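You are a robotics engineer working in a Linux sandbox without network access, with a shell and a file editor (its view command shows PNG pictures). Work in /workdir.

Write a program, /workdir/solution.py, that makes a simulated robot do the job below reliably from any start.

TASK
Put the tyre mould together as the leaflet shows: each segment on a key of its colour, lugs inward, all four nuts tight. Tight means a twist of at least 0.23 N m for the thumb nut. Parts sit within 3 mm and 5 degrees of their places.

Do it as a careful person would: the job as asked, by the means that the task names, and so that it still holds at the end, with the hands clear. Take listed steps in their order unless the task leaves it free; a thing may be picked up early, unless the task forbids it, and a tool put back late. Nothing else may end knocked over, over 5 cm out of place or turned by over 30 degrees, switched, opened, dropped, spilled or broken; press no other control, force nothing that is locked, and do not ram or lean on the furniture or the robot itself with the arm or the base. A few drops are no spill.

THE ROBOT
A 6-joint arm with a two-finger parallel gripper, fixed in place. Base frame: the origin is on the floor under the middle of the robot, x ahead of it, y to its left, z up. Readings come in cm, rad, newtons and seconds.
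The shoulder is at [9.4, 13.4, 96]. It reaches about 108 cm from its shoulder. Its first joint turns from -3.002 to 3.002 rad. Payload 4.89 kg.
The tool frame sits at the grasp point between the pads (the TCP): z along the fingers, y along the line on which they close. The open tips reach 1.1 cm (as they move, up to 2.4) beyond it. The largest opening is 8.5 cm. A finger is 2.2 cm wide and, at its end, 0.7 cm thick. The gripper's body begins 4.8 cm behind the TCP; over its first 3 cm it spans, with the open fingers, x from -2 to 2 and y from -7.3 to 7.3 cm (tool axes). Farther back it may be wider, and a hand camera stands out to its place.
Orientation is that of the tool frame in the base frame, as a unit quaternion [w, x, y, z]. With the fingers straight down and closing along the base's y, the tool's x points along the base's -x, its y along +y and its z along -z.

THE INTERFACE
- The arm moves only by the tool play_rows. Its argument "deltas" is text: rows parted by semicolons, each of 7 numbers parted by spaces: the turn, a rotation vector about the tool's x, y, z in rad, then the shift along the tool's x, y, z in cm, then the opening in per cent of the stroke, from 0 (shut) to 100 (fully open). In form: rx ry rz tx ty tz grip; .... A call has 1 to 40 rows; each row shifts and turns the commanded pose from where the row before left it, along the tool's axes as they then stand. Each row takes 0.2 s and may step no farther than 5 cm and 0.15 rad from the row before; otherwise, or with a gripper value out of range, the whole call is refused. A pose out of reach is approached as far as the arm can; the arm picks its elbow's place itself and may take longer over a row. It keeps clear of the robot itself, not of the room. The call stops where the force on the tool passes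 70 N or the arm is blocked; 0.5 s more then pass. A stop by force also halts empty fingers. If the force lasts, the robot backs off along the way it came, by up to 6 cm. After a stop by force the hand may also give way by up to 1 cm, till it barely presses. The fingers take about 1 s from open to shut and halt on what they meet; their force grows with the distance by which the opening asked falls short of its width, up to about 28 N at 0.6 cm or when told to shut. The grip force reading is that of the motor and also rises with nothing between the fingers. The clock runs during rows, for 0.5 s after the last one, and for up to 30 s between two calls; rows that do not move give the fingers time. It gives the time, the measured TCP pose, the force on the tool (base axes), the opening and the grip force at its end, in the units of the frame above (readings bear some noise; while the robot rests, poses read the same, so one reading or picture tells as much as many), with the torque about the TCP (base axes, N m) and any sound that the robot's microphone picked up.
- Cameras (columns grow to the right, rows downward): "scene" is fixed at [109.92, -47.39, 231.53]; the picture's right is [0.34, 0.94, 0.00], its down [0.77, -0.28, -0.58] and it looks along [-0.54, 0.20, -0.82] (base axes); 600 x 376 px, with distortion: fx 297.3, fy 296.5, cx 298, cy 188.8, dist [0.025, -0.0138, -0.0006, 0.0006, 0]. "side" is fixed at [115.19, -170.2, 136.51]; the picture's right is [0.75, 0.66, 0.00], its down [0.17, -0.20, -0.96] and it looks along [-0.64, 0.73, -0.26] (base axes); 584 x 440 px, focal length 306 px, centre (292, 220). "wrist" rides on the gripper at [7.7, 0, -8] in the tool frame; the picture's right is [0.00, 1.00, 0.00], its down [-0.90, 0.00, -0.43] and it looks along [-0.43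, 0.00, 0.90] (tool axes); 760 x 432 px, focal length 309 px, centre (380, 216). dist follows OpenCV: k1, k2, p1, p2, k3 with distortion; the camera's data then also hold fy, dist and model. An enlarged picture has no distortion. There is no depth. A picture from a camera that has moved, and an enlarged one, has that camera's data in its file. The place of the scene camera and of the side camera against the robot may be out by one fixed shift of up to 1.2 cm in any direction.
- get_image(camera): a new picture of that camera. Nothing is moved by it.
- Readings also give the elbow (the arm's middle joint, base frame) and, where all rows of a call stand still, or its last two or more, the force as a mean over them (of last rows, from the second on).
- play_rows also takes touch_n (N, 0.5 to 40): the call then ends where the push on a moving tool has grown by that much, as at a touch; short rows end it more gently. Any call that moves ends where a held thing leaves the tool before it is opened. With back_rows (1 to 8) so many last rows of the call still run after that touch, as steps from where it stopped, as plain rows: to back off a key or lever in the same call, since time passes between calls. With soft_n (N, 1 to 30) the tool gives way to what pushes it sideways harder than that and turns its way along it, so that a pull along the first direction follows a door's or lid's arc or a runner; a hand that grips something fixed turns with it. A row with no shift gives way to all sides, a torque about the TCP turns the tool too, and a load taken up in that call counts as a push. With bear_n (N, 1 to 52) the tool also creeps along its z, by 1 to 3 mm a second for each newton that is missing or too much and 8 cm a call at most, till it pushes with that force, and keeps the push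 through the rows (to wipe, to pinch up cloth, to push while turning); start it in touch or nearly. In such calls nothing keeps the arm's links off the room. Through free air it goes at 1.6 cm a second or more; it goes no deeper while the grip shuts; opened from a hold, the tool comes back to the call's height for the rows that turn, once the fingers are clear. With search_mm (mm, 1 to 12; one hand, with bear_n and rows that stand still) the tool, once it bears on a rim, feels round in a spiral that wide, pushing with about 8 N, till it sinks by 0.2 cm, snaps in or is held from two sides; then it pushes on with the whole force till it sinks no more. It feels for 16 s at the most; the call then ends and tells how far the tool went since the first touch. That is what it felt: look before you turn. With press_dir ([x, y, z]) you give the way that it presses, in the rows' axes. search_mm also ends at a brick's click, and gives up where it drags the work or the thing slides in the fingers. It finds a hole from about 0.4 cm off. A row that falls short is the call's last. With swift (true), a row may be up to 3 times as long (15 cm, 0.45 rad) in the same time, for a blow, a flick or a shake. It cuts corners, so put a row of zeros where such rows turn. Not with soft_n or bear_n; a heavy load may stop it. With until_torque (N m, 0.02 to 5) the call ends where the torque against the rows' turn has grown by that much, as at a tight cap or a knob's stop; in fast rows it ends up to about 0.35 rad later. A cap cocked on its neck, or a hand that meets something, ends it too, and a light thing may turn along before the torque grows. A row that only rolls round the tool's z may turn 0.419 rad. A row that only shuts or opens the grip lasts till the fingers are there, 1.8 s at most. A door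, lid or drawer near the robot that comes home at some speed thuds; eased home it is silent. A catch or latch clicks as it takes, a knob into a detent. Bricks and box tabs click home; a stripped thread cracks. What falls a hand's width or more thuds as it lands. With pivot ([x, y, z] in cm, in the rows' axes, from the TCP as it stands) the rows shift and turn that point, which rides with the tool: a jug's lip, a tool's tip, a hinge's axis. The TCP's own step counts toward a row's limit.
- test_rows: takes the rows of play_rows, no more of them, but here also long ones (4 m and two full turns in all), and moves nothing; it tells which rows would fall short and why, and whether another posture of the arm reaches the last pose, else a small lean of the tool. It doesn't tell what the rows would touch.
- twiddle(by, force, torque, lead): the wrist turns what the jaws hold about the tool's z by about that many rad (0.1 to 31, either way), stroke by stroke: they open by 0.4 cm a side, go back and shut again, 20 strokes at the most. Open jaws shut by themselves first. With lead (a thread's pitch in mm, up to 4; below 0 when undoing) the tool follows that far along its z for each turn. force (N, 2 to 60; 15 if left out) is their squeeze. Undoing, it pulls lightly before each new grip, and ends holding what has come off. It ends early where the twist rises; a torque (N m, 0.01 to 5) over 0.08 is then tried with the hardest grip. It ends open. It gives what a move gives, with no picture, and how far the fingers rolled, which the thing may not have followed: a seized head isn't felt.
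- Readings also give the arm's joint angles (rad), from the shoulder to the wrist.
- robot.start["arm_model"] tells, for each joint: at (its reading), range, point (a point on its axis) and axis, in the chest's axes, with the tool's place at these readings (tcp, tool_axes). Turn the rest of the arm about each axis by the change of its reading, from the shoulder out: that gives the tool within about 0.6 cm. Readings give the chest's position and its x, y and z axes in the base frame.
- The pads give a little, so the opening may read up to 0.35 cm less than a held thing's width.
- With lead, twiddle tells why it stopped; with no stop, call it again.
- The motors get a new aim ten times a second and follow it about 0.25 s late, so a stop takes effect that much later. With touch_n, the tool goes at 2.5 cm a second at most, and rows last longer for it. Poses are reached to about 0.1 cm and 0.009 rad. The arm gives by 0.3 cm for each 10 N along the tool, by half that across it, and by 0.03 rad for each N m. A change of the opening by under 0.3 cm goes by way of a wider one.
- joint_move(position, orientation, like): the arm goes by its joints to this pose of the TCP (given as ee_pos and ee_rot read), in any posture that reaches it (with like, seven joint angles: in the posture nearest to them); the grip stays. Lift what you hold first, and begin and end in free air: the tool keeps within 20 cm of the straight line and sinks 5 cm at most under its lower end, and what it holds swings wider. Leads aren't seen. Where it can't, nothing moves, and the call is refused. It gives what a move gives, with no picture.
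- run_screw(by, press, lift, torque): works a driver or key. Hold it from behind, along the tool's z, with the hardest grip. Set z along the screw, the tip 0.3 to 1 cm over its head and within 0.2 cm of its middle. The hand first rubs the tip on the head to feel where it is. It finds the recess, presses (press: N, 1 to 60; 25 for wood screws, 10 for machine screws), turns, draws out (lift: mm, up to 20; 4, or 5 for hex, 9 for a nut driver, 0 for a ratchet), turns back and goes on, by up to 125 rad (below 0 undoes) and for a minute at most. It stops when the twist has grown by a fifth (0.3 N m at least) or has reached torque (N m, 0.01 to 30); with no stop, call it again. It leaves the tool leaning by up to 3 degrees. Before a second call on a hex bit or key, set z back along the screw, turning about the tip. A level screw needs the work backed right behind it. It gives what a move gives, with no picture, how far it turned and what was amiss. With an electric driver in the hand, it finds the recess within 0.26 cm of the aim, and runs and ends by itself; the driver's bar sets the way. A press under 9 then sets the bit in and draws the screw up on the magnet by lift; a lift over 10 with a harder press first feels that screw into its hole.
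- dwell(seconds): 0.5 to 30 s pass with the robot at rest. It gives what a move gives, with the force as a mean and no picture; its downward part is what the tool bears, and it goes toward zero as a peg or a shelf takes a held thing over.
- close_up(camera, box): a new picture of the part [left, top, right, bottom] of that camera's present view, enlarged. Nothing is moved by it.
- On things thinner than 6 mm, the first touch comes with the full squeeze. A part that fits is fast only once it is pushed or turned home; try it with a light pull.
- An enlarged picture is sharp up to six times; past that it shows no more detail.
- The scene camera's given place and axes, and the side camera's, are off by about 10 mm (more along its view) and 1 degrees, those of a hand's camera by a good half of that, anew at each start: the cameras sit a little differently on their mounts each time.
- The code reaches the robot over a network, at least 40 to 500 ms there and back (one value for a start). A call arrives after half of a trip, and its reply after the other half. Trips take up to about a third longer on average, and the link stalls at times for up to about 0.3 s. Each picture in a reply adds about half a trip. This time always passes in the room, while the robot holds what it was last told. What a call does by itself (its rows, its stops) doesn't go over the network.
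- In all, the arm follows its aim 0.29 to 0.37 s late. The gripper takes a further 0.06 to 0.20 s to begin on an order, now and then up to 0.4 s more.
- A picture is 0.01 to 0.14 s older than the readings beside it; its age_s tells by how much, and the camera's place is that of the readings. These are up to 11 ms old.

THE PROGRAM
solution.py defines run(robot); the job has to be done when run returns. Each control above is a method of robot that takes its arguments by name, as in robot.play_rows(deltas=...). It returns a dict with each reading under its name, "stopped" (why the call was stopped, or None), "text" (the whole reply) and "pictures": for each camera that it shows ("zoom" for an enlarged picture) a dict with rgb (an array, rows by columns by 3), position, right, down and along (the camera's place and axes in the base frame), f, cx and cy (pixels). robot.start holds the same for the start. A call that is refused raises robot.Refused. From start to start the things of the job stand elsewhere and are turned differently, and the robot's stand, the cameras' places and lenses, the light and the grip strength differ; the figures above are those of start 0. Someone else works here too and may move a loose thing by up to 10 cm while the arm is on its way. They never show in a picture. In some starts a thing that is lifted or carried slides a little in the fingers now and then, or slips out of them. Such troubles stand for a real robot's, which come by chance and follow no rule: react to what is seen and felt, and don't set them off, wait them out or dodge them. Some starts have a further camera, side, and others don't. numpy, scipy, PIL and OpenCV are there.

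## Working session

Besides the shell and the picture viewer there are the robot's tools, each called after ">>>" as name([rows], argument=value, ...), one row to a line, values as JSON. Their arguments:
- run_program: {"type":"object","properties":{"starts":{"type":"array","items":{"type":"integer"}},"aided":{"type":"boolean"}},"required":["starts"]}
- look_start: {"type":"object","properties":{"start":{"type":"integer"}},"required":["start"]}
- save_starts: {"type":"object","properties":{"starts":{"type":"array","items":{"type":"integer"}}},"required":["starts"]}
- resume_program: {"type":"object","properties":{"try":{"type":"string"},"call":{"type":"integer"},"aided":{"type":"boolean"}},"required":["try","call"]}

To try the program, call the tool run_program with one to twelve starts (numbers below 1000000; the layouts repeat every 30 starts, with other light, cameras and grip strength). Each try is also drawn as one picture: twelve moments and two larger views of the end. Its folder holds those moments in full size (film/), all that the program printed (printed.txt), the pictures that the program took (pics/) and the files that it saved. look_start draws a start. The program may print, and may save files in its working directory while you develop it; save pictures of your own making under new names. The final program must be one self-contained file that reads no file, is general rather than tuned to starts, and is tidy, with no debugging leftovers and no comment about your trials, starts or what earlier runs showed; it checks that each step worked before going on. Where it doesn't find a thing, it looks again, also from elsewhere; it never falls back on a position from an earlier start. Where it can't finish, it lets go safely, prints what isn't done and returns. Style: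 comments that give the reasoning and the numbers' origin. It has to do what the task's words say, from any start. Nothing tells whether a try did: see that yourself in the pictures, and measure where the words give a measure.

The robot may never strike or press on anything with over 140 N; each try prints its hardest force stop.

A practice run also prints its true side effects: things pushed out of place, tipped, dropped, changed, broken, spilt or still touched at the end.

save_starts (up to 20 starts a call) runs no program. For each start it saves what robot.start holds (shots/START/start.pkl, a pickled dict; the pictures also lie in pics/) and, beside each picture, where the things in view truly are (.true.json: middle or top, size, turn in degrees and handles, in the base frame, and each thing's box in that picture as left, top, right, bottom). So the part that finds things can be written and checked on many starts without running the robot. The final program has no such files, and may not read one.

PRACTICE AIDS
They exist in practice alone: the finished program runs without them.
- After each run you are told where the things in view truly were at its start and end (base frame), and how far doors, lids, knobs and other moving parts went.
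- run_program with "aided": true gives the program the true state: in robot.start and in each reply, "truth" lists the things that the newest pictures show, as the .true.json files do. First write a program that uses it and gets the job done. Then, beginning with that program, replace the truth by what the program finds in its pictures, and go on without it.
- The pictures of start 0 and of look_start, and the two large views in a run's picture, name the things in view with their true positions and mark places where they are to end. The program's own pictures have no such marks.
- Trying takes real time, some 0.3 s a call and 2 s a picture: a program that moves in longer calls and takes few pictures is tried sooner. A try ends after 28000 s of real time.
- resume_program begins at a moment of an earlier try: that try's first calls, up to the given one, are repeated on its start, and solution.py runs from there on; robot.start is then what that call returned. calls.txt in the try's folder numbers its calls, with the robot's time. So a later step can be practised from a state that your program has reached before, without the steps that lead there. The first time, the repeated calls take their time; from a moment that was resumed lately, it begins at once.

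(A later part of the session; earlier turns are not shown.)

```bash
cd /workdir; cat src/a_geom.py src/b_arm.py src/c_solid.py src/d_parts.py
```

```text
from collections import namedtuple
from functools import cached_property, lru_cache
from itertools import combinations

import cv2
import numpy as np
from scipy import ndimage
from scipy.optimize import least_squares
from scipy.spatial import ConvexHull
from scipy.spatial.transform import Rotation

# ----------------------------------------------------------------------------------------
# Geometry. Lengths are cm, angles rad; a pose is a 4 x 4 matrix.
# ----------------------------------------------------------------------------------------
X, Y, Z = np.eye(3)
FINGERS_DOWN = np.diag([-1.0, 1.0, -1.0])


def rot(vector):
    return Rotation.from_rotvec(vector).as_matrix()


def rotvec(R):
    return Rotation.from_matrix(R).as_rotvec()


def pose(position=(0, 0, 0), R=np.eye(3)):
    T = np.eye(4)
    T[:3, :3], T[:3, 3] = R, position
    return T


def inv(T):
    return pose(-T[:3, :3].T @ T[:3, 3], T[:3, :3].T)


def apply(T, points):
    return np.asarray(points) @ T[:3, :3].T + T[:3, 3]


def shifted(T, by):
    return pose(T[:3, 3] + by, T[:3, :3])


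def norm(v):
    return np.linalg.norm(v, axis=-1)


def unit(v):
    return v / np.maximum(norm(v), 1e-9)[..., None]


def heading(angle):
    return np.stack([np.cos(angle), np.sin(angle), 0 * angle], -1)


def azimuth(v):
    return np.arctan2(v[..., 1], v[..., 0])


def wrap(angle, period=2 * np.pi):
    return (angle + period / 2) % period - period / 2


def swing(a, b):
    """Rotation vector of the shortest turn from unit vector a to unit vector b."""
    axis = np.cross(a, b)
    return unit(axis) * np.arctan2(norm(axis), a @ b)


def tilt(T):
    """Angle between a pose's z and the vertical."""
    return np.arccos(np.clip(T[2, 2], -1, 1))


def hand(yaw, pitch=0.0):
    """Tool axes: fingers down, then pitched toward the heading 'yaw', away from the camera."""
    return rot(yaw * Z) @ FINGERS_DOWN @ rot(-pitch * Y)


def fingertip(gap):
    """How far the tips reach past the TCP: they swing on 5.75 cm links, from 1.1 to 2.4 cm."""
    return np.sqrt(5.75 ** 2 - (gap / 2 - 0.55) ** 2) - 3.32


# ----------------------------------------------------------------------------------------
# The arm
# ----------------------------------------------------------------------------------------
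STROKE = 8.5
# Link lengths, from the points in the robot's arm_model.
UPPER_ARM, FOREARM, SIDE_OFFSET, WRIST_LINK, WRIST_TO_TCP = 42.5, 39.2, 13.4, 10.0, 24.2


class Arm:
    """Turns poses into rows. Rows are relative to the commanded pose, so that is tracked here."""

    def __init__(self, robot):
        self.robot = robot
        self.reading = robot.start
        self.aim = self.pose
        self.gap = STROKE
        self.base = np.array(robot.start["chest position"]) + robot.start["arm_model"]["point"][0]

    @property
    def pose(self):
        w, x, y, z = self.reading["ee_rot"]
        return pose(self.reading["ee_pos"], Rotation.from_quat([x, y, z, w]).as_matrix())

    def joints(self, T):
        """First and last joint angle, the share of the arm's length in use, the wrist's bend, and its lowest joint."""
        z = T[:3, 2]
        wrist = T[:3, 3] - WRIST_TO_TCP * z - self.base
        first = azimuth(wrist) - np.arcsin(min(1.0, SIDE_OFFSET / norm(wrist[:2])))
        across = heading(first + np.pi / 2)
        outward = unit(np.cross(z, across))
        forearm_end = wrist - WRIST_LINK * outward
        stretch = norm(forearm_end - SIDE_OFFSET * across) / (UPPER_ARM + FOREARM)
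        last = np.arctan2(T[:3, 1] @ outward, -T[:3, 0] @ outward)
        return first, last, stretch, norm(np.cross(z, across)), self.base[2] + min(wrist[2], forearm_end[2])

    def reaches(self, T):
        """True if T lies inside the last joint's range and clear of the arm's singular postures."""
        _, last, stretch, bend, _ = self.joints(T)
        return abs(last) < 2.85 and 0.25 < stretch < 0.99 and bend > 0.45

    def lean_and_yaw(self, T):
        """Splits an orientation so that blending two of them never crosses the last joint's stop."""
        lean = swing(-Z, T[:3, 2])
        yaw = azimuth(-(rot(-lean) @ T[:3, 0]))
        first, last = self.joints(T)[:2]
        return np.append(lean, first - last + wrap(yaw - first + last))

    def path(self, goals, step, turn):
        """Poses along straight lines through the goals, at most a step and a turn apart."""
        poses, start = [], self.aim
        for goal in goals:
            a, b = self.lean_and_yaw(start), self.lean_and_yaw(goal)
            angle = norm(b[:3] - a[:3]) + abs(b[3] - a[3])
            count = int(max(norm(goal[:3, 3] - start[:3, 3]) / step, angle / turn)) + 1
            for share in np.arange(1, count + 1) / count:
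                c = a + share * (b - a)
                poses.append(pose(start[:3, 3] + share * (goal[:3, 3] - start[:3, 3]), rot(c[:3]) @ hand(c[3])))
            start = goal
        return poses

    def play(self, poses, **options):
        """Plays one row a pose. Returns why the arm stopped short, or None."""
        for first in range(0, len(poses), 40):
            chunk = [self.aim] + poses[first:first + 40]
            steps = [inv(a) @ b for a, b in zip(chunk, chunk[1:])]
            grip = 100 * np.clip(self.gap / STROKE, 0, 1)
            rows = [" ".join("%.5f" % v for v in (*rotvec(s[:3, :3]), *s[:3, 3], grip)) for s in steps]
            self.reading = self.robot.play_rows(deltas="; ".join(rows), **options)
            self.aim = chunk[-1]
            if self.reading["stopped"]:
                self.aim = self.pose if "measured" in self.reading["stopped"] else self.nearest(chunk)
                return self.reading["stopped"]
        return None

    def nearest(self, poses):
        """Where on the rows' line the tool has stopped: that is where the robot leaves its aim."""
        between = [shifted(a @ pose(R=rot(share * rotvec(a[:3, :3].T @ b[:3, :3]))), share * (b[:3, 3] - a[:3, 3]))
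                   for a, b in zip(poses, poses[1:]) for share in np.linspace(0, 1, 41)]
        here = self.pose
        return min(between, key=lambda T: norm(T[:3, 3] - here[:3, 3]) + 3 * np.linalg.norm(T[:3, :3] - here[:3, :3]))

    def move(self, *goals, step=4.8, turn=0.145, **options):
        return self.play(self.path(goals, step, turn), **options)

    def settle(self, goal):
        """Comes down on a pose in free air, in short steps that each tell how far the aim has drifted.

        The joints stick and slip by about 0.07 cm, so only a share of each miss is believed."""
        for above, share in ((0.9, 0.4), (0.6, 0.5), (0.3, 0.35), (0.0, 0.25)):
            stopped = self.move(shifted(goal, above * Z))
            if stopped:
                return stopped
            miss = inv(self.aim) @ self.pose
            self.aim = self.aim @ pose(share * miss[:3, 3], rot(0.05 * rotvec(miss[:3, :3])))
        return None

    def grip(self, gap):
        self.gap = gap
        self.play([self.aim])
        return self.reading["finger_gap"]


# ----------------------------------------------------------------------------------------
# Models of the parts: edges to match in pictures, skin points for colour and for clearance
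# ----------------------------------------------------------------------------------------
GREY, RED, BLUE, COPPER, BRASS, BLACK, WOOD, BOARD, TAKEN = range(9)
CREASE = np.cos(0.35)  # faces that meet at more than 20 degrees show a line


def spread(a, b, spacing):
    """Points at the middles of equal steps from a to b."""
    count = max(1, int(round(norm(b - a) / spacing)))
    return a + (np.arange(count)[:, None] + 0.5) / count * (b - a)


class Solid:
    """A rigid part, built up from turned and convex pieces."""

    def __init__(self, name, spacing):
        self.name, self.spacing = name, spacing
        self.edge_rows, self.skin_rows, self.pieces = [], [], []
        self.outlines = {}
        self.round = False

    def add_edge(self, points, along, normal_a, normal_b, sharp):
        columns = np.broadcast_arrays(points, along, normal_a, normal_b)
        self.edge_rows.append(np.hstack([*columns, np.full((len(columns[0]), 1), sharp)]))

    def add_skin(self, points, normal, colour):
        self.skin_rows.append(np.hstack([*np.broadcast_arrays(points, normal), np.full((len(points), 1), colour)]))

    def lathe(self, profile, colour, at=(0, 0, 0), span=np.pi):
        """Turns an anticlockwise (radius, height) polygon about z, from -span to span."""
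        profile, at = np.array(profile, float), np.array(at, float)
        ahead = np.roll(profile, -1, 0)
        ways = unit(ahead - profile)
        normals = ways[:, ::-1] * [1, -1]

        def lift(rz, angle):
            return rz[..., :1] * heading(angle) + rz[..., 1:] * Z

        def around(radius, spacing):
            count = max(int(2 * span * radius / spacing), int(2 * span))
            return ((np.arange(count) + 0.5) / count * 2 - 1) * span

        for p, q, way, normal, before in zip(profile, ahead, ways, normals, np.roll(normals, 1, 0)):
            if p[0] > 0 and normal @ before < CREASE:
                a = around(p[0], self.spacing)
                self.add_edge(at + lift(p, a), heading(a + np.pi / 2), lift(before, a), lift(normal, a), True)
            if p[0] == 0 and q[0] == 0:
                continue
            for s in spread(p, q, self.spacing):
                if abs(normal[0]) > 0.5:
                    a = around(1, 0.09)
                    half = (a[1] - a[0]) / 2
                    self.add_edge(at + lift(s, a), lift(way, a), lift(normal, a - half), lift(normal, a + half), False)
                if span < np.pi:
                    for end in np.array([[-span], [span]]):
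                        cap = heading(end + np.sign(end) * np.pi / 2)
                        self.add_edge(at + lift(s, end), lift(way, end), lift(normal, end), cap, True)
            for s in spread(p, q, 1.5 * self.spacing):
                a = around(s[0], 1.5 * self.spacing)
                self.add_skin(at + lift(s, a), lift(normal, a), colour)

        def contains(points):
            d = points - at
            r, z = np.hypot(d[:, 0], d[:, 1]), d[:, 2]
            inside = np.zeros(len(d), bool)
            for (r0, z0), (r1, z1) in zip(profile, ahead):
                if z0 != z1:
                    inside ^= ((z0 > z) != (z1 > z)) & (r < r0 + (z - z0) * (r1 - r0) / (z1 - z0))
            return inside & (np.abs(azimuth(d)) <= span)

        self.pieces.append(contains)

    def block(self, corners, colour):
        """Adds the convex hull of some corners."""
        hull = ConvexHull(corners)
        for i, (triangle, plane) in enumerate(zip(hull.simplices, hull.equations)):
            a, b, c = hull.points[triangle]
            for k, j in enumerate(hull.neighbors[i]):
                bend = plane[:3] @ hull.equations[j, :3]
                if j > i and bend < 0.999:
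                    p, q = hull.points[np.delete(triangle, k)]
                    self.add_edge(spread(p, q, self.spacing), unit(q - p), plane[:3], hull.equations[j, :3],
                                  bend < CREASE)
            count = int(norm(np.cross(b - a, c - a)) / (2 * self.spacing) ** 2) + 1
            weights = np.random.default_rng(i).dirichlet([1.5] * 3, count)
            self.add_skin(weights @ [a, b, c], plane[:3], colour)

        def contains(points):
            inside = np.all((points > hull.min_bound) & (points < hull.max_bound), 1)
            inside[inside] = (points[inside] @ hull.equations[:, :3].T + hull.equations[:, 3]).max(1) < 0
            return inside

        self.pieces.append(contains)

    def line(self, corners, normal):
        """A line drawn on a face: a label's border, or the mouth of a slot or hole."""
        for p, q in zip(corners, corners[1:]):
            self.add_edge(spread(p, q, self.spacing / 2), unit(q - p), normal, normal, True)

    def finish(self, middle):
        """Moves the origin to 'middle' and tabulates which space the part fills."""
        self.middle = np.array(middle, float)
        edges, skin = np.vstack(self.edge_rows), np.vstack(self.skin_rows)
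        self.edge_points = edges[:, :3] - middle
        self.edge_ways, self.normal_a, self.normal_b = edges[:, 3:6], edges[:, 6:9], edges[:, 9:12]
        self.sharp = edges[:, 12] > 0
        self.skin, self.skin_normals, self.colours = skin[:, :3] - middle, skin[:, 3:6], skin[:, 6].astype(int)
        self.cloud = np.vstack([self.edge_points[self.sharp], self.skin])
        self.radius = norm(self.cloud).max()
        self.voxel = max(0.06, self.radius / 110)
        self.corner = self.cloud.min(0) - 0.3
        axes = [np.arange(lo, hi + 0.3, self.voxel) for lo, hi in zip(self.corner, self.cloud.max(0))]
        cells = np.stack(np.meshgrid(*axes, indexing="ij"), -1)
        filled = np.any([piece(cells.reshape(-1, 3) + middle) for piece in self.pieces], 0)
        # One layer is peeled off, so that a point on the surface never hides itself.
        self.filled = ndimage.binary_erosion(filled.reshape(cells.shape[:3]))
        self.shell = cells[filled.reshape(self.filled.shape) & ~self.filled]
        self.bulk = np.random.default_rng(0).choice(cells[self.filled], 400)
        return self

    def holds(self, points):
        cells = np.clip(((points - self.corner) / self.voxel + 0.5).astype(int), 0, np.array(self.filled.shape) - 1)
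        return self.filled[cells[..., 0], cells[..., 1], cells[..., 2]]

    def hides(self, points, eye):
        """Which points the part hides from an eye; all in its own frame."""
        steps = np.arange(0.1, 2 * self.radius, max(0.12, self.radius / 30))
        return self.holds(points[:, None] + unit(eye - points)[:, None] * steps[:, None]).any(1)

    def outline(self, eye, fineness=18):
        """Edge points, their directions and the skin's indices that an eye (in the part's frame) sees."""
        key = (fineness, *np.round(np.append(unit(eye), np.log(norm(eye)) / 4) * fineness))
        if key not in self.outlines:
            rays = eye - self.edge_points
            a, b = (rays * self.normal_a).sum(1) > 0, (rays * self.normal_b).sum(1) > 0
            edges = np.flatnonzero(np.where(self.sharp, a | b, a ^ b))
            edges = edges[~self.hides(self.edge_points[edges], eye)]
            skin = np.flatnonzero((unit(eye - self.skin) * self.skin_normals).sum(1) > 0.3)
            skin = skin[~self.hides(self.skin[skin], eye)]
            self.outlines[key] = edges, skin
        edges, skin = self.outlines[key]
        return self.edge_points[edges], self.edge_ways[edges], skin


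def turned(name, profile, colour, spacing):
    part = Solid(name, spacing)
    part.lathe(profile, colour)
    part.round = True
    return part.finish((0, 0, max(z for _, z in profile) / 2))


def make_segment(name, colour, lugs, lug_swing, crest, root):
    part = Solid(name, 0.3)
    span = np.radians(22.3)
    part.lathe([(6.5, 0), (8.8, 0), (8.8, 4.1), (8.5, 4.4), (6.5, 4.4)], GREY, span=span)
    for middle in lugs:
        for end in (0.8, 3.85):
            corners = [r * heading(np.radians(middle + lean + side * width / 2)) + z * Z
                       for r, width in ((6.0, crest), (6.55, root))
                       for z, lean in ((end, lug_swing), (2.3, -lug_swing)) for side in (-1, 1)]
            part.block(corners, GREY)
    label = np.array([(x, y, 4.41) for x, y in ((6.8, -0.7), (8.3, -0.7), (8.3, 0.7), (6.8, 0.7), (6.8, -0.7))])
    part.line(label, Z)
    part.skin_rows = [rows[(rows[:, 2] < 4.39) | (np.abs(rows[:, 1]) > 0.8)] for rows in part.skin_rows]
    part.add_skin(np.array([(x, y, 4.41) for x in (7.15, 7.55, 7.95) for y in (-0.35, 0, 0.35)]), Z, colour)
    for x, normal in ((6.49, -X), (8.79, X)):
        part.line(np.array([(x, -0.43, 0), (x, -0.43, 0.55), (x, 0.43, 0.55), (x, 0.43, 0)]), normal)
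    return part.finish((7.55, 0, 2.2))


def make_bed():
    part = Solid("bed", 0.5)
    part.block([(x * half, y * half, z) for x in (-1, 1) for y in (-1, 1)
                for half, z in ((11, -1.8), (11, -0.1), (10.9, 0))], GREY)
    part.lathe([(0, 0), (0.8, 0), (0.8, 3.8), (0.6, 4.0), (0, 4.0)], GREY)
    key = np.array([(x, s * y, z) for x in (6.55, 8.8) for s in (-1, 1) for y, z in ((0.4, 0), (0.4, 0.35), (0.25, 0.5))])
    for k in range(8):
        part.block(key @ rot(k * np.pi / 4 * Z).T, (RED, BLUE)[k % 2])
    for stud in STUDS:
        part.lathe([(0, 0), (0.4, 0), (0.4, 6.9), (0.3, 7.0), (0, 7.0)], GREY, at=stud)
    return part.finish((0, 0, 0))


def make_upper_plate():
    part = Solid("upper plate", 0.5)
    part.lathe([(0, 0), (8.4, 0), (8.4, 0.6), (2.0, 0.6), (2.0, 2.5), (1.9, 2.6), (0, 2.6)], GREY)
    circle = heading(np.linspace(0, 2 * np.pi, 25))
    for radius in (5.92, 6.4):
        part.line(radius * heading(np.linspace(0, 2 * np.pi, 61)) + 0.6 * Z, Z)
    for stud in STUDS:
        rim = np.vstack([stud + 1.2 * circle, 0.6 * stud + 1.2 * circle])
        part.block(np.vstack([rim, rim + 0.6 * Z]), GREY)
        part.line(stud + 0.48 * circle + 0.6 * Z, Z)
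    return part.finish((0, 0, 1.3))


STUDS = 11.4 * heading((np.arange(4) + 0.5) * np.pi / 2)
BED, UPPER = make_bed(), make_upper_plate()
COARSE = make_segment("coarse segment", RED, (-11, 11), 4.5, 5.5, 9.3)
FINE = make_segment("fine segment", BLUE, (-14.8, 0, 14.8), 3.3, 3.7, 5.8)
LOWER = turned("lower plate", [(0.8, 0), (6.47, 0), (6.4, 0.65), (2.42, 0.75), (2.33, 2.2), (0.8, 2.2)], GREY, 0.3)
CORE = turned("bead core", [(0.98, 0), (2.5, 0), (2.7, 0.2), (2.7, 2.0), (2.5, 2.2), (0.98, 2.2), (0.83, 2.05),
                            (0.83, 0.15)], BRASS, 0.25)
RING = turned("closing ring", [(9.13, 0), (10.03, 0), (10.03, 2.4), (9.13, 2.4), (8.85, 2.0), (8.85, 0.4)], BLACK, 0.6)
BUSH = turned("bush", [(0.53, 0), (0.9, 0), (0.9, 4.4), (0.53, 4.4), (0.44, 4.3), (0.44, 0.1)], COPPER, 0.17)
NUT = turned("thumb nut", [(0.43, 0), (0.92, 0), (0.92, 0.8), (1.3, 0.8), (1.39, 0.9), (1.39, 1.88), (1.3, 2.0),
                           (0.43, 2.0)], GREY, 0.17)
```

```bash
cd /workdir; cat src/e_view.py src/f_detect.py
```

```text
# ----------------------------------------------------------------------------------------
# Pictures
# ----------------------------------------------------------------------------------------
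# The hand camera's stated place on the tool; how far it really is off is calibrated.
CAMERA = pose((7.7, 0, -8), np.array([(0, 1, 0), (-0.903, 0, -0.4296), (-0.4296, 0, 0.903)]).T)
WIDTH, HEIGHT, FOCAL = 760, 432, 309.3


def finger_size(up, gap):
    """Half the width, and the thickness, of a finger with its links, so far up from its tip."""
    # It is 0.8 cm thick at its tip and 1.35 cm behind that; its knuckle stands out by 3.1 cm.
    return np.interp(up, (3.5, 4.5), (1.1, 2.0)), np.interp(up, (0.5, 0.7, 5.0, 9.0), (0.8, 1.35, 3.2, 7.3 - gap / 2))


def finger_clearance(points, gap):
    """Rough distance of points (tool frame) from the fingers and their links; below 0 is inside."""
    x, out = np.abs(points[..., 0]), np.abs(points[..., 1]) - gap / 2
    up = fingertip(gap) - points[..., 2]
    half_width, thick = finger_size(up, gap)
    inner = np.interp(up, (4.5, 4.8 + fingertip(gap)), (0.0, -gap / 2 - 1))
    return np.max([x - half_width, out - thick, inner - out, -up], 0)


def chroma(rgb):
    """Log ratios red/green and green/blue, and log brightness: light and colour cast only shift these."""
    logs = np.log(rgb + 10)
    return np.stack([logs[..., 0] - logs[..., 1], logs[..., 1] - logs[..., 2], logs.mean(-1)], -1)


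class View:
    """A picture from the hand camera."""
    OFFSETS = np.arange(-7, 8, dtype=np.float32)

    def __init__(self, picture, gap, mount, grey):
        self.rgb = np.asarray(picture["rgb"], np.float32)
        self.focal, self.centre = picture["f"], np.array([picture["cx"], picture["cy"]])
        axes = np.stack([picture["right"], picture["down"], picture["along"]], 1)
        self.stated = pose(picture["position"], Rotation.from_matrix(axes).as_matrix())
        self.tool = self.stated @ inv(CAMERA)
        self.gap, self.grey, self.levels = gap, grey, {}
        self.taken = np.zeros((HEIGHT, WIDTH), np.uint8)
        self.set_mount(mount)

    def set_mount(self, mount):
        self.camera = self.stated @ mount
        self.eye, self.to_camera = self.camera[:3, 3], inv(self.camera)

    @cached_property
    def gripper(self):
        """Depth of the gripper on a coarse grid, to tell which points it hides."""
        v, u = np.mgrid[4:HEIGHT:8, 4:WIDTH:8]
        rays = np.dstack([(np.dstack([u, v]) - self.centre) / self.focal, np.ones(u.shape)])
        depths = np.arange(3.0, 17.0, 0.35)
        hit = finger_clearance(apply(inv(self.tool) @ self.camera, rays[:, :, None] * depths[:, None]), self.gap) < 0.1
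        return ndimage.minimum_filter(np.where(hit.any(2), depths[hit.argmax(2)], np.inf), 3)

    def project(self, points):
        local = apply(self.to_camera, points)
        depth = np.maximum(local[..., 2], 1e-3)
        return local[..., :2] * (self.focal / depth)[..., None] + self.centre, depth

    def shows(self, uv, depth):
        u, v = uv[..., 0], uv[..., 1]
        framed = (u > 3) & (u < WIDTH - 3) & (v > 3) & (v < HEIGHT - 3)
        return framed & (depth < self.gripper[(v * framed).astype(int) // 8, (u * framed).astype(int) // 8])

    def pixels(self, points):
        """Rows and columns of points, and whether the picture shows them."""
        uv, depth = self.project(points)
        seen = self.shows(uv, depth)
        return (uv[..., 1] * seen).astype(int), (uv[..., 0] * seen).astype(int), seen

    def claim(self, thing):
        """Strikes a thing out of the picture, so that its edges and colours speak for nothing else."""
        uv, depth = self.project(thing.cloud)
        for (u, v), radius in zip(uv[depth > 3].astype(int), thing.solid.spacing * self.focal / depth[depth > 3]):
            cv2.circle(self.taken, (u, v), int(radius) + 1, 1, -1)

    def colours_at(self, points):
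        v, u, seen = self.pixels(points)
        return np.where(self.taken[v, u], TAKEN, self.colours[v, u]), seen

    @cached_property
    def colours(self):
        """Each pixel's colour class. The limits lie between the materials' values against the bed's grey."""
        a, b, light = np.moveaxis(chroma(cv2.GaussianBlur(self.rgb, (0, 0), 0.7)) - self.grey, -1, 0)
        return np.select([(a > 0.33) & (b < 0.22), (b < -0.38) & (light > -0.55), (b > 0.2) & (b - 1.5 * a > 0.2),
                          (b > 0.44) & (a > 0.22) | (light < -0.55) & (b > 0.1), light < -0.6,
                          (a > 0.11) & (b > 0.21), (a < -0.14) & (b < -0.13) & (light < 0.2)],
                         [RED, BLUE, BRASS, COPPER, BLACK, WOOD, BOARD], GREY).astype(np.uint8)

    @cached_property
    def field(self):
        """For each of 8 directions, how near each pixel is to an edge across that direction (0 to 1)."""
        gx, gy = self.gradients(0)
        xx, xy, yy = (gx * gx).sum(2), (gx * gy).sum(2), (gy * gy).sum(2)
        layers = []
        for c, s, _ in heading(np.arange(8) * np.pi / 8).astype(np.float32):
            power = c * c * xx + 2 * c * s * xy + s * s * yy
            strength = power / (3 + power) * (power / (xx + yy + 1e-6)) ** 6
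            layers.append(cv2.GaussianBlur(cv2.dilate(strength, np.ones((3, 3))), (0, 0), 1.0))
        return np.array(layers, np.float16)

    def gradients(self, level):
        """Colour gradients of the picture shrunk by 2 ** level, in units of what counts as an edge."""
        if level not in self.levels:
            small = cv2.resize(self.rgb, None, fx=0.5 ** level, fy=0.5 ** level, interpolation=cv2.INTER_AREA)
            small = cv2.GaussianBlur(small, (0, 0), 0.8)
            gx, gy = (cv2.Sobel(small, cv2.CV_32F, k, 1 - k, scale=1 / 8) for k in (1, 0))
            size = np.sqrt((gx ** 2 + gy ** 2).sum(2))
            # An edge must stand out from the grain, and by 2.5 % from the brightness around it.
            floor = np.maximum(2.5 * np.median(size), 0.025 * cv2.blur(norm(small), (5, 5)))[..., None] + 0.3
            self.levels[level] = gx / floor, gy / floor
        return self.levels[level]

    def match(self, points, ways, reach):
        """Looks across each model edge for picture edges within about 'reach' cm.

        Returns the points in sight, how each would move across its edge in the picture (per cm
        of motion), how far it should move (cm), and how strong the evidence for that is."""
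        uv, depth = self.project(points)
        along = self.project(points + 0.01 * ways)[0] - uv
        v, u, seen = self.pixels(points)
        seen &= (self.taken[v, u] == 0) & (norm(along) > 0.003 * self.focal / depth)
        if seen.sum() < 3:
            return None
        points, uv, depth, across = points[seen], uv[seen], depth[seen], unit(along[seen])[:, ::-1] * [1, -1]
        scale = self.focal / np.median(depth)
        level = int(np.clip(np.log2(reach * scale / 1.3), 0, 3))
        sigma = np.clip(reach * scale / 2 ** level, 0.9, 3.5)
        at = (uv / 2 ** level - 0.5)[:, None] + across[:, None] * self.OFFSETS[:, None]
        gx, gy = (cv2.remap(g, at.astype(np.float32), None, cv2.INTER_LINEAR) for g in self.gradients(level))
        nx, ny = across[:, :1, None], across[:, 1:, None]
        power, total = ((gx * nx + gy * ny) ** 2).sum(2), (gx ** 2 + gy ** 2).sum(2) + 1e-6
        size = np.sqrt(power)
        left, middle, right = size[:, :-2], size[:, 1:-1], size[:, 2:]
        peak = (middle > left) & (middle >= right)
        offsets = self.OFFSETS[1:-1] + peak * (right - left) / np.maximum(2 * (2 * middle - left - right), 1e-6)
        strength = (power / (1 + power) * (power / total) ** 6)[:, 1:-1]
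        votes = peak * strength * np.exp(-0.5 * (offsets / sigma) ** 2)
        pixel = 2 ** level * depth / self.focal
        error = (votes * offsets).sum(1) / (votes.sum(1) + 1e-9) * pixel
        motion = np.column_stack([across, -(across * (uv - self.centre)).sum(1) / self.focal]) @ self.camera[:3, :3].T
        return points, motion, error, votes.max(1), sigma * pixel


# Rounds of a fit: from a seed within about 0.4 cm, and from a pose known to about 0.15 cm.
WIDE_FIT = (0.4, 0.3, 0.25, 0.2, 0.15, 0.1, 0.07, 0.05, 0.04, 0.03, 0.03)
CLOSE_FIT = WIDE_FIT[4:]


def matches(views, solid, T, reach):
    for view in views:
        points, ways, _ = solid.outline(apply(inv(T), view.eye))
        found = view.match(apply(T, points), ways @ T[:3, :3].T, reach)
        if found:
            yield view, *found


def fit(views, solid, T, reaches, slack=(1.0, 1.0, 1.0, 0.3, 0.3, 0.3), axes=np.eye(3), prior=None):
    """Draws a pose onto the pictures' edges, looking less far at each round.

    'slack' is how far (cm and rad, along and about the axes) it may stray from the prior.
    Returns the pose and the share of the model's edges that were found."""
    prior = T if prior is None else prior
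    frame = np.kron(np.eye(2), axes)
    stiffness = frame @ np.diag(np.array(slack, float) ** -2) @ frame.T
    score = 0.0
    for reach in reaches:
        H = stiffness.copy()
        g = stiffness @ np.append(prior[:3, 3] - T[:3, 3], rotvec(prior[:3, :3] @ T[:3, :3].T))
        found = []
        for _, points, motion, error, votes, sigma in matches(views, solid, T, reach):
            J = np.hstack([motion, np.cross(points - T[:3, 3], motion)])
            # Neighbouring points err together, so each counts as a third of a measurement.
            weighted = J.T * (votes / sigma ** 2 / 3)
            H, g = H + weighted @ J, g + weighted @ error
            found.append(votes)
        if not found:
            return T, 0.0
        step = np.linalg.solve(H, g)
        T = pose(T[:3, 3] + step[:3], rot(step[3:]) @ T[:3, :3])
        score = np.concatenate(found).sum() / (sum(map(len, found)) + 10)
    return T, score


def measure(views, solid, T, tight, loose, axes=np.eye(3)):
    """Fits a pose near to what is expected, unless a freer fit shows clearly more of the part's edges."""
    best, score = fit(views, solid, T, WIDE_FIT, tight, axes)
    starts = [T] + [shifted(T, side * slack * axis) for slack, axis in zip(loose, axes.T) for side in (-1, 1) if score < 0.4]
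    free, free_score = max((fit(views, solid, start, WIDE_FIT, loose, axes) for start in starts), key=lambda pair: pair[1])
    return (free, free_score) if free_score > score + 0.04 else (best, score)


# ----------------------------------------------------------------------------------------
# Finding parts
# ----------------------------------------------------------------------------------------
# How well a pixel's class (columns, GREY to TAKEN) suits a part's colour (rows, GREY to BLACK).
SUITS = np.array([[1.0, 0.3, 0.3, 0.3, 0.0, 0.5, 0.0, 0.0, 0.0],
                  [0.0, 1.0, 0.0, 0.2, 0.0, 0.0, 0.0, 0.0, 0.0],
                  [0.0, 0.0, 1.0, 0.0, 0.0, 0.2, 0.0, 0.3, 0.0],
                  [0.2, 0.8, 0.0, 1.0, 0.8, 0.8, 0.3, 0.0, 0.0],
                  [0.0, 0.0, 0.0, 0.4, 1.0, 0.2, 0.0, 0.0, 0.0],
                  [0.3, 0.0, 0.0, 0.3, 0.0, 1.0, 0.0, 0.0, 0.0]])
CELL = 0.3

# The ways each part can lie: its own direction that points up, and the headings to try.
ANY_HEADING, ONE_HEADING = np.arange(30) * np.pi / 15, [0.0]
SEGMENT_RESTS = [(Z, ANY_HEADING), (X, ANY_HEADING), (-X, ANY_HEADING)]
RESTS = {RING: [(Z, ONE_HEADING)],
         UPPER: [(Z, np.arange(24) * np.pi / 48)],
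         LOWER: [(Z, ONE_HEADING)],
         CORE: [(Z, ONE_HEADING), (X, ANY_HEADING[:15])],
         COARSE: SEGMENT_RESTS,
         FINE: SEGMENT_RESTS,
         BUSH: [(Z, ONE_HEADING), (X, ANY_HEADING[:15]), (unit(X + 0.7 * Z), ANY_HEADING), (unit(X + 3 * Z), ANY_HEADING[::2])],
         NUT: [(Z, ONE_HEADING), (-Z, ONE_HEADING), (X, ANY_HEADING[::2]), (unit(X + 3 * Z), ANY_HEADING[::4])]}


class Thing:
    def __init__(self, solid, T, score=1.0):
        self.solid, self.T, self.score = solid, T, score

    @property
    def position(self):
        return self.T[:3, 3]

    @property
    def cloud(self):
        return apply(self.T, self.solid.cloud)

    def overlaps(self, other):
        return any(a.solid.holds(apply(inv(a.T) @ b.T, b.solid.bulk)).mean() > 0.12
                   for a, b in ((self, other), (other, self)))


def evidence(views, solid, R, positions, edges=True):
    """For a part turned by R, at each position: the share of its edges, and of its colours, that the views show."""
    centre, sums = positions.mean(0), np.zeros((3, 2, len(positions)))
    for view in views:
        points, ways, skin = solid.outline((view.eye - centre) @ R, 4)
        # Bare metal mirrors the bench in its sides, so only its upper faces tell its colour.
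        label = np.isin(solid.colours[skin], (RED, BLUE))
        plain = ~label & ((solid.colours[skin] != GREY) | (solid.skin_normals[skin] @ R[2] > 0.6))
        for k, chosen in ((1, skin[plain]), (2, skin[label])):
            chosen = chosen[::len(chosen) // 20 + 1]
            found, seen = view.colours_at(positions[:, None] + solid.skin[chosen] @ R.T)
            sums[k] += (SUITS[solid.colours[chosen], found] * seen).sum(1), seen.sum(1)
        if edges:
            every = len(points) // 60 + 1
            points, ways = points[::every] @ R.T, ways[::every] @ R.T
            along = view.project(centre + points + 0.01 * ways)[0] - view.project(centre + points)[0]
            layer = np.round(azimuth(along) * 8 / np.pi + 4).astype(int) % 8
            v, u, seen = view.pixels(positions[:, None] + points)
            sums[0] += (view.field[layer, v, u] * (seen & (view.taken[v, u] == 0))).sum(1), seen.sum(1)
    label = (sums[2, 0] + 4) / (sums[2, 1] + 5)
    return sums[0, 0] / (sums[0, 1] + 20), sums[1, 0] / (sums[1, 1] + 1) * (0.4 + 0.6 * label)


def judge(views, solid, T, reach=0.08):
    """How well a pose is borne out: the share of edges found (0 to about 0.8), less for wrong colours."""
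    votes = np.concatenate([np.zeros(20)] + [found[4] for found in matches(views, solid, T, reach)])
    return votes.mean() * evidence(views, solid, T[:3, :3], T[None, :3, 3], False)[1][0]


def best_views(views, point, count=4):
    """The views that see a point from nearest overhead."""
    seeing = [view for view in views if view.pixels(point + 1.5 * np.array([X, -X, Y, -Y]))[2].sum() >= 2]
    return sorted(seeing, key=lambda view: -unit(view.eye - point)[2])[:count]


def colour_counts(views, cells):
    """For each point of a grid, how many views see it in each colour class."""
    counts = np.zeros((*cells.shape[:2], TAKEN + 1), np.float32)
    for view in views:
        found, seen = view.colours_at(cells)
        counts += (found[..., None] == np.arange(TAKEN + 1)) & seen[..., None]
    return counts


def opened(mask, radius):
    """What is left of a mask of cells where a disc of that radius fits into it."""
    cores = ndimage.distance_transform_edt(mask) > radius / CELL
    return ndimage.distance_transform_edt(~cores) <= radius / CELL if cores.any() else cores


def likely_cells(views, solid, R, cells):
    """Cells round which a part's upper side would have its colour in most views."""
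    level = np.median(solid.skin[solid.skin_normals @ R[2] > 0.6] @ R[2])
    counts = colour_counts(views, cells + level * Z)
    size = int({RING: 9.6, UPPER: 7.0, LOWER: 5.0, CORE: 1.0}.get(solid, 0.6) / CELL + 0.5)
    circle = cv2.circle(np.zeros((2 * size + 1,) * 2, np.float32), (size, size), size, 1)
    suits, seen = (cv2.filter2D(counts @ weights.astype(np.float32), -1, circle / circle.sum())
                   for weights in (SUITS[np.bincount(solid.colours).argmax()], np.ones(TAKEN + 1)))
    return (suits > 0.62 * seen) & (seen > 0.8)


def detect(views, solid, cells, others):
    """Parts of one kind, best first, that rest on or a little above a grid of points."""
    seeds = []
    # Floor, leaflet and rags are wider than any part, with no bench or board showing in them.
    counts = colour_counts(views, cells)
    wide = opened(counts[..., WOOD:].sum(2) <= 0.2 * counts.sum(2), 9.5 if solid.radius > 6 else 5.5)
    for up, headings in RESTS[solid]:
        rest = rot(swing(up, Z)) if up[2] > -1 else rot(np.pi * X)
        middles = cells - (solid.cloud @ up).min() * Z
        likely = likely_cells(views, solid, rest, middles + 0.6 * Z) & ~wide
        patches, _ = ndimage.label(likely)
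        rows, columns = np.nonzero(likely)
        tiles = patches[likely] * 10000 + rows // 40 * 100 + columns // 40
        for tile in np.unique(tiles):
            positions = middles[likely][tiles == tile]
            positions = np.vstack([positions + lift * Z for lift in (0, 0.45, 0.9)])
            near = best_views(views, positions.mean(0))
            for angle in headings:
                R = rot(angle * Z) @ rest
                scores = np.prod(evidence(near, solid, R, positions), 0)
                for _ in range(3):
                    best = scores.argmax()
                    seeds.append((scores[best], pose(positions[best], R)))
                    scores[norm(positions - positions[best]) < max(2, solid.radius)] = 0
    found, tried = [], []
    for score, T in sorted(seeds, key=lambda seed: -seed[0]):
        # A few seeds are followed up at each place: one may have the part the wrong way round.
        if score < 0.15 or len(tried) >= 50:
            break
        rivals = [other for other in tried if norm(other[:3, 3] - T[:3, 3]) < 0.7 * solid.radius]
        if len(rivals) >= 5 or any(norm(rotvec(other[:3, :3].T @ T[:3, :3])) < 0.5 for other in rivals):
            continue
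        tried.append(T)
        near = best_views(views, T[:3, 3])
        scale = 1.5 if solid.radius > 3 else 1
        T, _ = fit(near, solid, T, scale * np.array([0.3, 0.3, 0.25, 0.2, 0.2, 0.15, 0.15, 0.1, 0.1, 0.07, 0.07]))
        thing = Thing(solid, T, judge(near, solid, T))
        thing.seed = score
        if not any(thing.overlaps(other) for other in others):
            found.append(thing)
    return found


def choose(candidates, wanted, least):
    """The best candidates that do not stand in each other's place, at most as many of a kind as are wanted."""
    chosen = []
    for thing in sorted(candidates, key=lambda thing: -thing.score):
        if (thing.score > least and sum(other.solid is thing.solid for other in chosen) < wanted[thing.solid]
                and not any(thing.overlaps(other) for other in chosen)):
            chosen.append(thing)
    return chosen
```

```bash
cd /workdir; cat src/g_grasp.py src/h_eyes.py
```

```text
# ----------------------------------------------------------------------------------------
# Choosing grasps
# ----------------------------------------------------------------------------------------
@lru_cache(None)
def hand_points(width, opening):
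    """Points (tool frame) round all that the hand sweeps while it shuts from 'opening' to 'width'."""
    def box(xs, ys, z):
        return np.array([(x, side * y, z) for x in xs for y in ys for side in (-1, 1)])

    points = []
    for up in np.append(np.arange(0, 2.2, 0.35), np.arange(2.6, 9.5, 0.6)):
        half_width, outer = finger_size(up, opening)
        inner = width / 2 + 0.15 if up < 6 else 0
        ys = np.linspace(inner, opening / 2 + outer, 7)
        points.append(box(np.linspace(-half_width, half_width, 7 if up == 0 else 3), ys, fingertip(width) - up))
    circle = heading(np.linspace(0, 2 * np.pi, 30))
    points += [4.6 * circle - back * Z for back in np.arange(8, 24, 1.5)]
    # The camera, with 1 cm to spare because its real place differs from the stated one.
    points += [CAMERA[:3, 3] + 2.6 * (np.cos(a) * circle + np.sin(a) * Z) for a in np.linspace(-1.2, 1.5, 7)]
    return np.vstack(points)


class Grasp:
    """A hold on a part: the pads close along 'across' on a point, with the tips 'depth' past it."""

    def __init__(self, point, along, across, width, depth, cost=0.0, final=True):
        R = np.stack([np.cross(across, along), across, along], 1)
        self.tool = pose(point + (depth - fingertip(width)) * along, R)
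        self.width, self.cost, self.final = width, cost, final


def grasps_from_above(radius, angles, height, width, leans=(0, -0.15, 0.15, -0.3, 0.3)):
    """Holds with the tips down to 'height' and the pads closing along a radius of the part's axis."""
    return [Grasp(radius * heading(angle) + (height + 1.1 * abs(np.tan(lean))) * Z,
                  rot(lean * heading(angle)) @ -Z, side * heading(angle), width, 0, 6 * abs(lean) + 3 * abs(angle))
            for angle in np.array(angles, float) for lean in leans for side in (-1, 1)]


def slanted_grasps(point, width, cost, final):
    """Holds that slant between a part's axis and its side, to take it lying and set it down upright."""
    return [Grasp(np.array(point, float), rot(way * slant * Y) @ -Z, side * Y, width, depth, cost - depth, final)
            for slant in np.radians([25, 35, 45, 55, 65]) for way in (-1, 1) for side in (-1, 1)
            for depth in (-0.1, 0.25, 0.7)]


def segment_grasps():
    holds = []
    for height, cost in ((2.1, 0), (2.5, 1.5), (2.9, 5)):
        for grasp in grasps_from_above(7.35, (0, -0.1, 0.1, -0.17, 0.17), height, 2.9):
            grasp.tool, grasp.cost = shifted(grasp.tool, -FINE.middle), grasp.cost + cost
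            holds.append(grasp)
    # A lying segment has one curved face on the bench; it is held by its outer corners.
    return holds + slanted_grasps((0.6, 0, 0), 6.7, 3, False)


GRASPS = {LOWER: grasps_from_above(0, [0], -0.1, 4.8),
          UPPER: grasps_from_above(0, np.arange(12) * np.pi / 12, -0.45, 4.0),
          CORE: grasps_from_above(0, [0], -0.5, 5.4) + slanted_grasps((0, 0, 0), 5.4, 3, False),
          RING: grasps_from_above(9.44, [0], -0.2, 1.2, [0]),
          COARSE: segment_grasps(),
          FINE: segment_grasps(),
          BUSH: grasps_from_above(0, [0], 0.5, 1.8) + slanted_grasps((0, 0, 0.8), 1.8, 3, True),
          NUT: grasps_from_above(0, [0], -0.1, 2.8, [0]) + slanted_grasps((0, 0, 0.4), 2.8, 3, False)}


def equivalents(solid, T, count=24):
    """The poses that a part's symmetry makes the same as T."""
    if not solid.round:
        return [T]
    flips = [np.eye(3), rot(np.pi * X)] if solid in (BUSH, CORE) else [np.eye(3)]
    # Counting turns from the horizontal makes sure that a lying part gets a level grip.
    level = azimuth(T[2, :2]) if np.sin(tilt(T)) > 0.05 else 0.0
    return [T @ pose(R=rot((level + angle) * Z) @ flip) for angle in np.arange(count) * 2 * np.pi / count for flip in flips]


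class Relief:
    """Heights of everything on the bench, seen from above: the hand comes down on it from there."""
    STEP, SIZE = 0.15, 1000
    # What it costs to come within 0, 0.15, 0.45, 0.9 and 1.8 cm of something.
    MARGINS = ((0, 40), (1, 8), (3, 3), (6, 1), (12, 0.3))

    def __init__(self, centre, heights):
        self.corner, self.heights = centre[:2] - self.STEP * self.SIZE / 2, heights
        self.centre = centre

    def cells(self, points):
        index = np.clip(((points[..., :2] - self.corner) / self.STEP + 0.5).astype(int), 0, self.SIZE - 1)
        return index[..., 1], index[..., 0]

    def with_things(self, things):
        heights = self.heights.copy()
        for thing in things:
            points = apply(thing.T, thing.solid.shell)
            np.maximum.at(heights, self.cells(points), points[:, 2].astype(np.float32))
        return Relief(self.centre, cv2.morphologyEx(heights, cv2.MORPH_CLOSE, np.ones((3, 3))))

    @cached_property
    def widened(self):
        return [cv2.dilate(self.heights, cv2.getStructuringElement(cv2.MORPH_ELLIPSE, (2 * margin + 1,) * 2))
                for margin, _ in self.MARGINS]

    def crowding(self, points):
        """A cost that grows as points come near anything; over 40 they run into it."""
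        cells = self.cells(points)
        depths = [(heights[cells] - points[:, 2]).max() + 0.1 for heights in self.widened]
        return sum(cost * np.clip(depth / 0.3, 0, 1) for depth, (_, cost) in zip(depths, self.MARGINS)) + 5 * max(depths[0], 0)


# ----------------------------------------------------------------------------------------
# Looking at the bench
# ----------------------------------------------------------------------------------------
class Trouble(Exception):
    """A step did not go as planned."""


KEYS = 7.67 * heading(np.arange(8) * np.pi / 4) + 0.3 * Z
BED_THICKNESS, BOARD_THICKNESS = 1.8, 0.8
COUNTS = {RING: 1, UPPER: 1, LOWER: 1, CORE: 1, COARSE: 4, FINE: 4, BUSH: 4, NUT: 4}
FLAT = (1.0, 1.0, 0.03, 0.001, 0.001, 0.1)


def find_keys(view, pixels_per_cm):
    """The bed's pose and its keys' pixels, from the octagon of red and blue spots; None if it isn't there."""
    small = cv2.GaussianBlur(view.rgb, (0, 0), 0.7)
    around = cv2.medianBlur(small.clip(0, 255).astype(np.uint8), int(2 * pixels_per_cm) * 2 + 1)
    a, b, _ = np.moveaxis(chroma(small) - chroma(around.astype(np.float32)), -1, 0)
    spots, slopes = [], []
    for mask in (a > 0.35, (a < -0.12) & (b < -0.25)):
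        _, _, stats, centres = cv2.connectedComponentsWithStats(mask.astype(np.uint8))
        area = stats[:, cv2.CC_STAT_AREA] / pixels_per_cm ** 2
        spots.append(centres[(area > 0.4) & (area < 6)] + 0.5)
        rays = np.column_stack([(spots[-1] - view.centre) / view.focal, np.ones(len(spots[-1]))]) @ view.camera[:3, :3].T
        slopes.append(rays / -rays[:, 2:])
    best = None
    # Any two red spots may be opposite keys; how far apart they look gives the bed's depth.
    for p, q in combinations(slopes[0], 2) if len(slopes[1]) else ():
        depth = 2 * KEYS[0, 0] / norm(p - q)
        bed = pose(view.eye + depth * (p + q) / 2 - 0.3 * Z, rot(azimuth(p - q) * Z))
        misses = [norm(view.eye + depth * slopes[k % 2] - key) for k, key in enumerate(apply(bed, KEYS))]
        count = sum(miss.min() < 0.9 for miss in misses)
        if count >= 7 and 0.6 < view.focal / depth / pixels_per_cm < 1.7 and (best is None or count > best[0]):
            best = count, bed, [spots[k % 2][miss.argmin()] for k, miss in enumerate(misses) if miss.min() < 0.9]
    return best and best[1:]


class Eyes:
    """Takes pictures with the hand camera, and keeps what is known of the bench."""

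    def __init__(self, robot, arm):
        self.robot, self.arm = robot, arm
        self.mount, self.grey = np.eye(4), np.zeros(3)
        self.bed = self.cells = self.ground = self.free = None
        self.loose, self.fitted = [], []

    @property
    def bench(self):
        return self.bed.position[2] - BED_THICKNESS

    @property
    def mould(self):
        return [self.bed] + [Thing(solid, self.bed.T @ place) for solid, place in self.fitted]

    def relief(self, without=None):
        return self.ground.with_things([thing for thing in self.mould + self.loose if thing is not without])

    def look(self, point=None, radius=None):
        """A picture from where the hand is, enlarged to a radius about a point if those are given."""
        if point is None:
            picture = self.robot.get_image(camera="wrist")["pictures"]["wrist"]
        else:
            x, y, depth = apply(inv(self.arm.pose @ CAMERA @ self.mount), point)
            size = np.array([WIDTH, HEIGHT]) / 2
            half = size * np.clip(radius * FOCAL / depth / size[1], 1 / 6, 1)
            centre = np.clip(size + FOCAL * np.array([x, y]) / depth, half, 2 * size - half)
            box = [int(value) for value in (*(centre - half), *(centre + half))]
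            picture = self.robot.close_up(camera="wrist", box=box)["pictures"]["zoom"]
        return View(picture, self.arm.reading["finger_gap"], self.mount, self.grey)

    def go_and_face(self, point, yaw, pitch, distance):
        """Aims the camera at a point, which comes to lie just above the fingers in the picture."""
        R = hand(yaw, pitch)
        T = pose(point - R @ (CAMERA[:3, 3] + distance * rot(0.1 * Y) @ CAMERA[:3, 2]), R)
        if not self.arm.reaches(T):
            T = pose(T[:3, 3], hand(azimuth(point - self.arm.base), pitch)) if abs(self.arm.joints(T)[1]) > 2.85 else T
            outward = np.sign(0.5 - self.arm.joints(T)[2]) * heading(azimuth(T[:3, 3] - self.arm.base))
            T = next(filter(self.arm.reaches, (shifted(T, k * outward) for k in range(60))), self.arm.aim)
        self.arm.move(T, T, step=12, turn=0.4, swift=True)

    def find_bed(self):
        """Looks down on the room round the robot, from ever wider angles, until the keys show."""
        start = self.arm.pose[:3, 3] - self.arm.base
        for turn in (0.4, -0.4, 1.2, -1.2, 0.8, 0.0, 2.0, -2.0):
            angle = azimuth(start) + turn
            self.arm.move(pose(self.arm.base + 50 * heading(angle) + start[2] * Z, hand(angle, -0.3)))
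            view = self.look()
            for pixels_per_cm in (7, 4):
                found = find_keys(view, pixels_per_cm)
                if found:
                    return found[0]
        raise Trouble("the bed was not found")

    def calibrate(self, bed):
        """Sees the bed from four sides, and solves for the camera's true mount and the bed's pose together."""
        views, sightings = [], []
        for yaw, pitch, distance in ((-1.7, 0, 26), (0, -0.35, 28), (0.9, 0.35, 28), (1.9, 0, 26)):
            self.go_and_face(bed[:3, 3], azimuth(bed[:3, 3] - self.arm.base) + yaw, pitch, distance)
            view = self.look(bed[:3, 3], 13.5)
            views.append(view)
            found = find_keys(view, view.focal / distance)
            if found:
                seen = pose(found[0][:3, 3], rot(wrap(azimuth(found[0][:3, 0]) - azimuth(bed[:3, 0]), np.pi / 2) * Z) @ bed[:3, :3])
                keys = view.project(apply(seen, KEYS))[0]
                sightings += [(view, KEYS[norm(keys - spot).argmin()], spot) for spot in found[1]]
        if len(sightings) < 21:
            raise Trouble("the keys were not seen from enough sides")

        def adjust(step):
            mount = self.mount @ pose(step[4:7], rot(step[7:]))
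            for view in views:
                view.set_mount(mount)
            return mount, pose(bed[:3, 3] + step[:3], rot(step[3] * Z) @ bed[:3, :3])

        def misses(step):
            moved = adjust(step)[1]
            return np.concatenate([view.project(apply(moved, key))[0] - spot for view, key, spot in sightings])

        self.mount, bed = adjust(least_squares(misses, np.zeros(10), loss="soft_l1").x)
        for reach in CLOSE_FIT + (0.02, 0.02):
            H, g = np.eye(10), np.zeros(10)
            for view, points, motion, error, votes, sigma in matches(views, BED, bed, reach):
                local = motion @ view.camera[:3, :3]
                J = np.column_stack([motion, np.cross(points - bed[:3, 3], motion)[:, 2],
                                     -local, -np.cross(apply(view.to_camera, points), local)])
                H, g = H + J.T * (votes / sigma ** 2) @ J, g + J.T * (votes / sigma ** 2) @ error
            self.mount, bed = adjust(np.linalg.solve(H, g))
        if fit(views, BED, bed, [0.03], FLAT)[1] < 0.35:
            raise Trouble("the camera could not be calibrated")
        plain = apply(bed, 4 * heading(np.arange(40.0)))
        self.grey = np.median(np.vstack([chroma(view.rgb[view.pixels(plain)[:2]]) for view in views[1:2]]), 0)
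        self.bed = Thing(BED, bed)
        # The bed stands square to the bench, whose front is the side that faces the robot.
        toward = azimuth(bed[:3, 3] - self.arm.base)
        self.frame = pose(bed[:3, 3] - BED_THICKNESS * Z, rot((toward + wrap(azimuth(bed[:3, 0]) - toward, np.pi / 2)) * Z))
        across, along = np.mgrid[-36:39:CELL, -69:72:CELL]
        self.cells = apply(self.frame, np.dstack([across, along, 0 * along]))

    def survey(self, offset=0.0):
        """Pictures of the whole bench from two rows of places, 36 cm above it."""
        views = []
        for across, along in ((-13, 14), (-13, 41), (14, 41), (14, 14), (14, -13), (14, -40), (-13, -40), (-13, -13)):
            point = apply(self.frame, (across + offset, along + offset, 0))
            self.go_and_face(point, azimuth(self.frame[:3, 0]), -0.25 + 0.02 * offset, 36)
            views.append(self.look())
        return views

    def take_stock(self, views, cells):
        """Brings the list of loose parts up to date with new pictures."""
        for thing in self.mould:
            for view in views:
                view.claim(thing)
        for kinds in ((RING,), (UPPER,), (LOWER,), (CORE,), (COARSE, FINE), (BUSH,), (NUT,)):
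            for thing in [thing for thing in self.loose if thing.solid in kinds]:
                near = best_views(views, thing.position)
                if len(near) > 1 and judge(near, thing.solid, thing.T, 0.15) < 0.15:
                    self.loose.remove(thing)
                else:
                    for view in views:
                        view.claim(thing)
            wanted = {solid: COUNTS[solid] - sum(thing.solid is solid for thing in self.mould + self.loose) for solid in kinds}
            found = [thing for solid in kinds if wanted[solid] > 0
                     for thing in detect(views, solid, cells, self.mould + self.loose)]
            for thing in choose(found, wanted, 0.2):
                self.loose.append(thing)
                for view in views:
                    view.claim(thing)
                log("found", thing.solid.name, thing.position, "tilt %.0f score %.2f" % (np.degrees(tilt(thing.T)), thing.score))  #dbg

    def map_ground(self, views):
        """Heights of the bench and of what else is on it: two boards, the leaflet's stand, rags."""
        counts = colour_counts(views, self.cells + 0.4 * Z)
        wood, board = (counts[..., colour] > 0.5 * counts[..., :TAKEN].sum(2) for colour in (WOOD, BOARD))

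        def hull(mask):
            corners = cv2.convexHull(cv2.findNonZero(mask.astype(np.uint8)))
            return cv2.fillConvexPoly(np.zeros(mask.shape, np.uint8), corners, 1) > 0

        on_bench = hull(opened(wood, 1.5))
        heights = np.zeros(wood.shape, np.float32)
        # Parts hide some of each board, so it is taken as the rectangle round its blue.
        patches, count = ndimage.label(opened(board, 0.6))
        for patch in (patches == k + 1 for k in range(count)):
            if patch.sum() * CELL ** 2 > 150:
                corners = cv2.boxPoints(cv2.minAreaRect(cv2.findNonZero(patch.astype(np.uint8))))
                cv2.fillConvexPoly(heights, np.round(corners).astype(int), BOARD_THICKNESS)
        # Whatever is wide and hides the bench is taken to rise at 45 degrees from its border.
        clutter = opened(counts[..., WOOD:].sum(2) <= 0.2 * counts.sum(2), 3)
        heights = np.maximum(heights, on_bench * np.minimum(CELL * ndimage.distance_transform_edt(clutter), 10))
        self.free = ndimage.distance_transform_edt(on_bench & ~clutter) > 7 / CELL
        self.ground = Relief(self.bed.position, None)
        y, x = np.mgrid[:Relief.SIZE, :Relief.SIZE] * Relief.STEP + self.ground.corner[::-1, None, None]
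        local = apply(inv(self.frame), np.dstack([x, y, 0 * x]))[..., :2] - apply(inv(self.frame), self.cells[0, 0])[:2]
        self.ground.heights = self.bench + cv2.remap(heights, (local[..., ::-1] / CELL).astype(np.float32), None, cv2.INTER_NEAREST)
        self.ground.heights = self.ground.heights.astype(np.float32)
```

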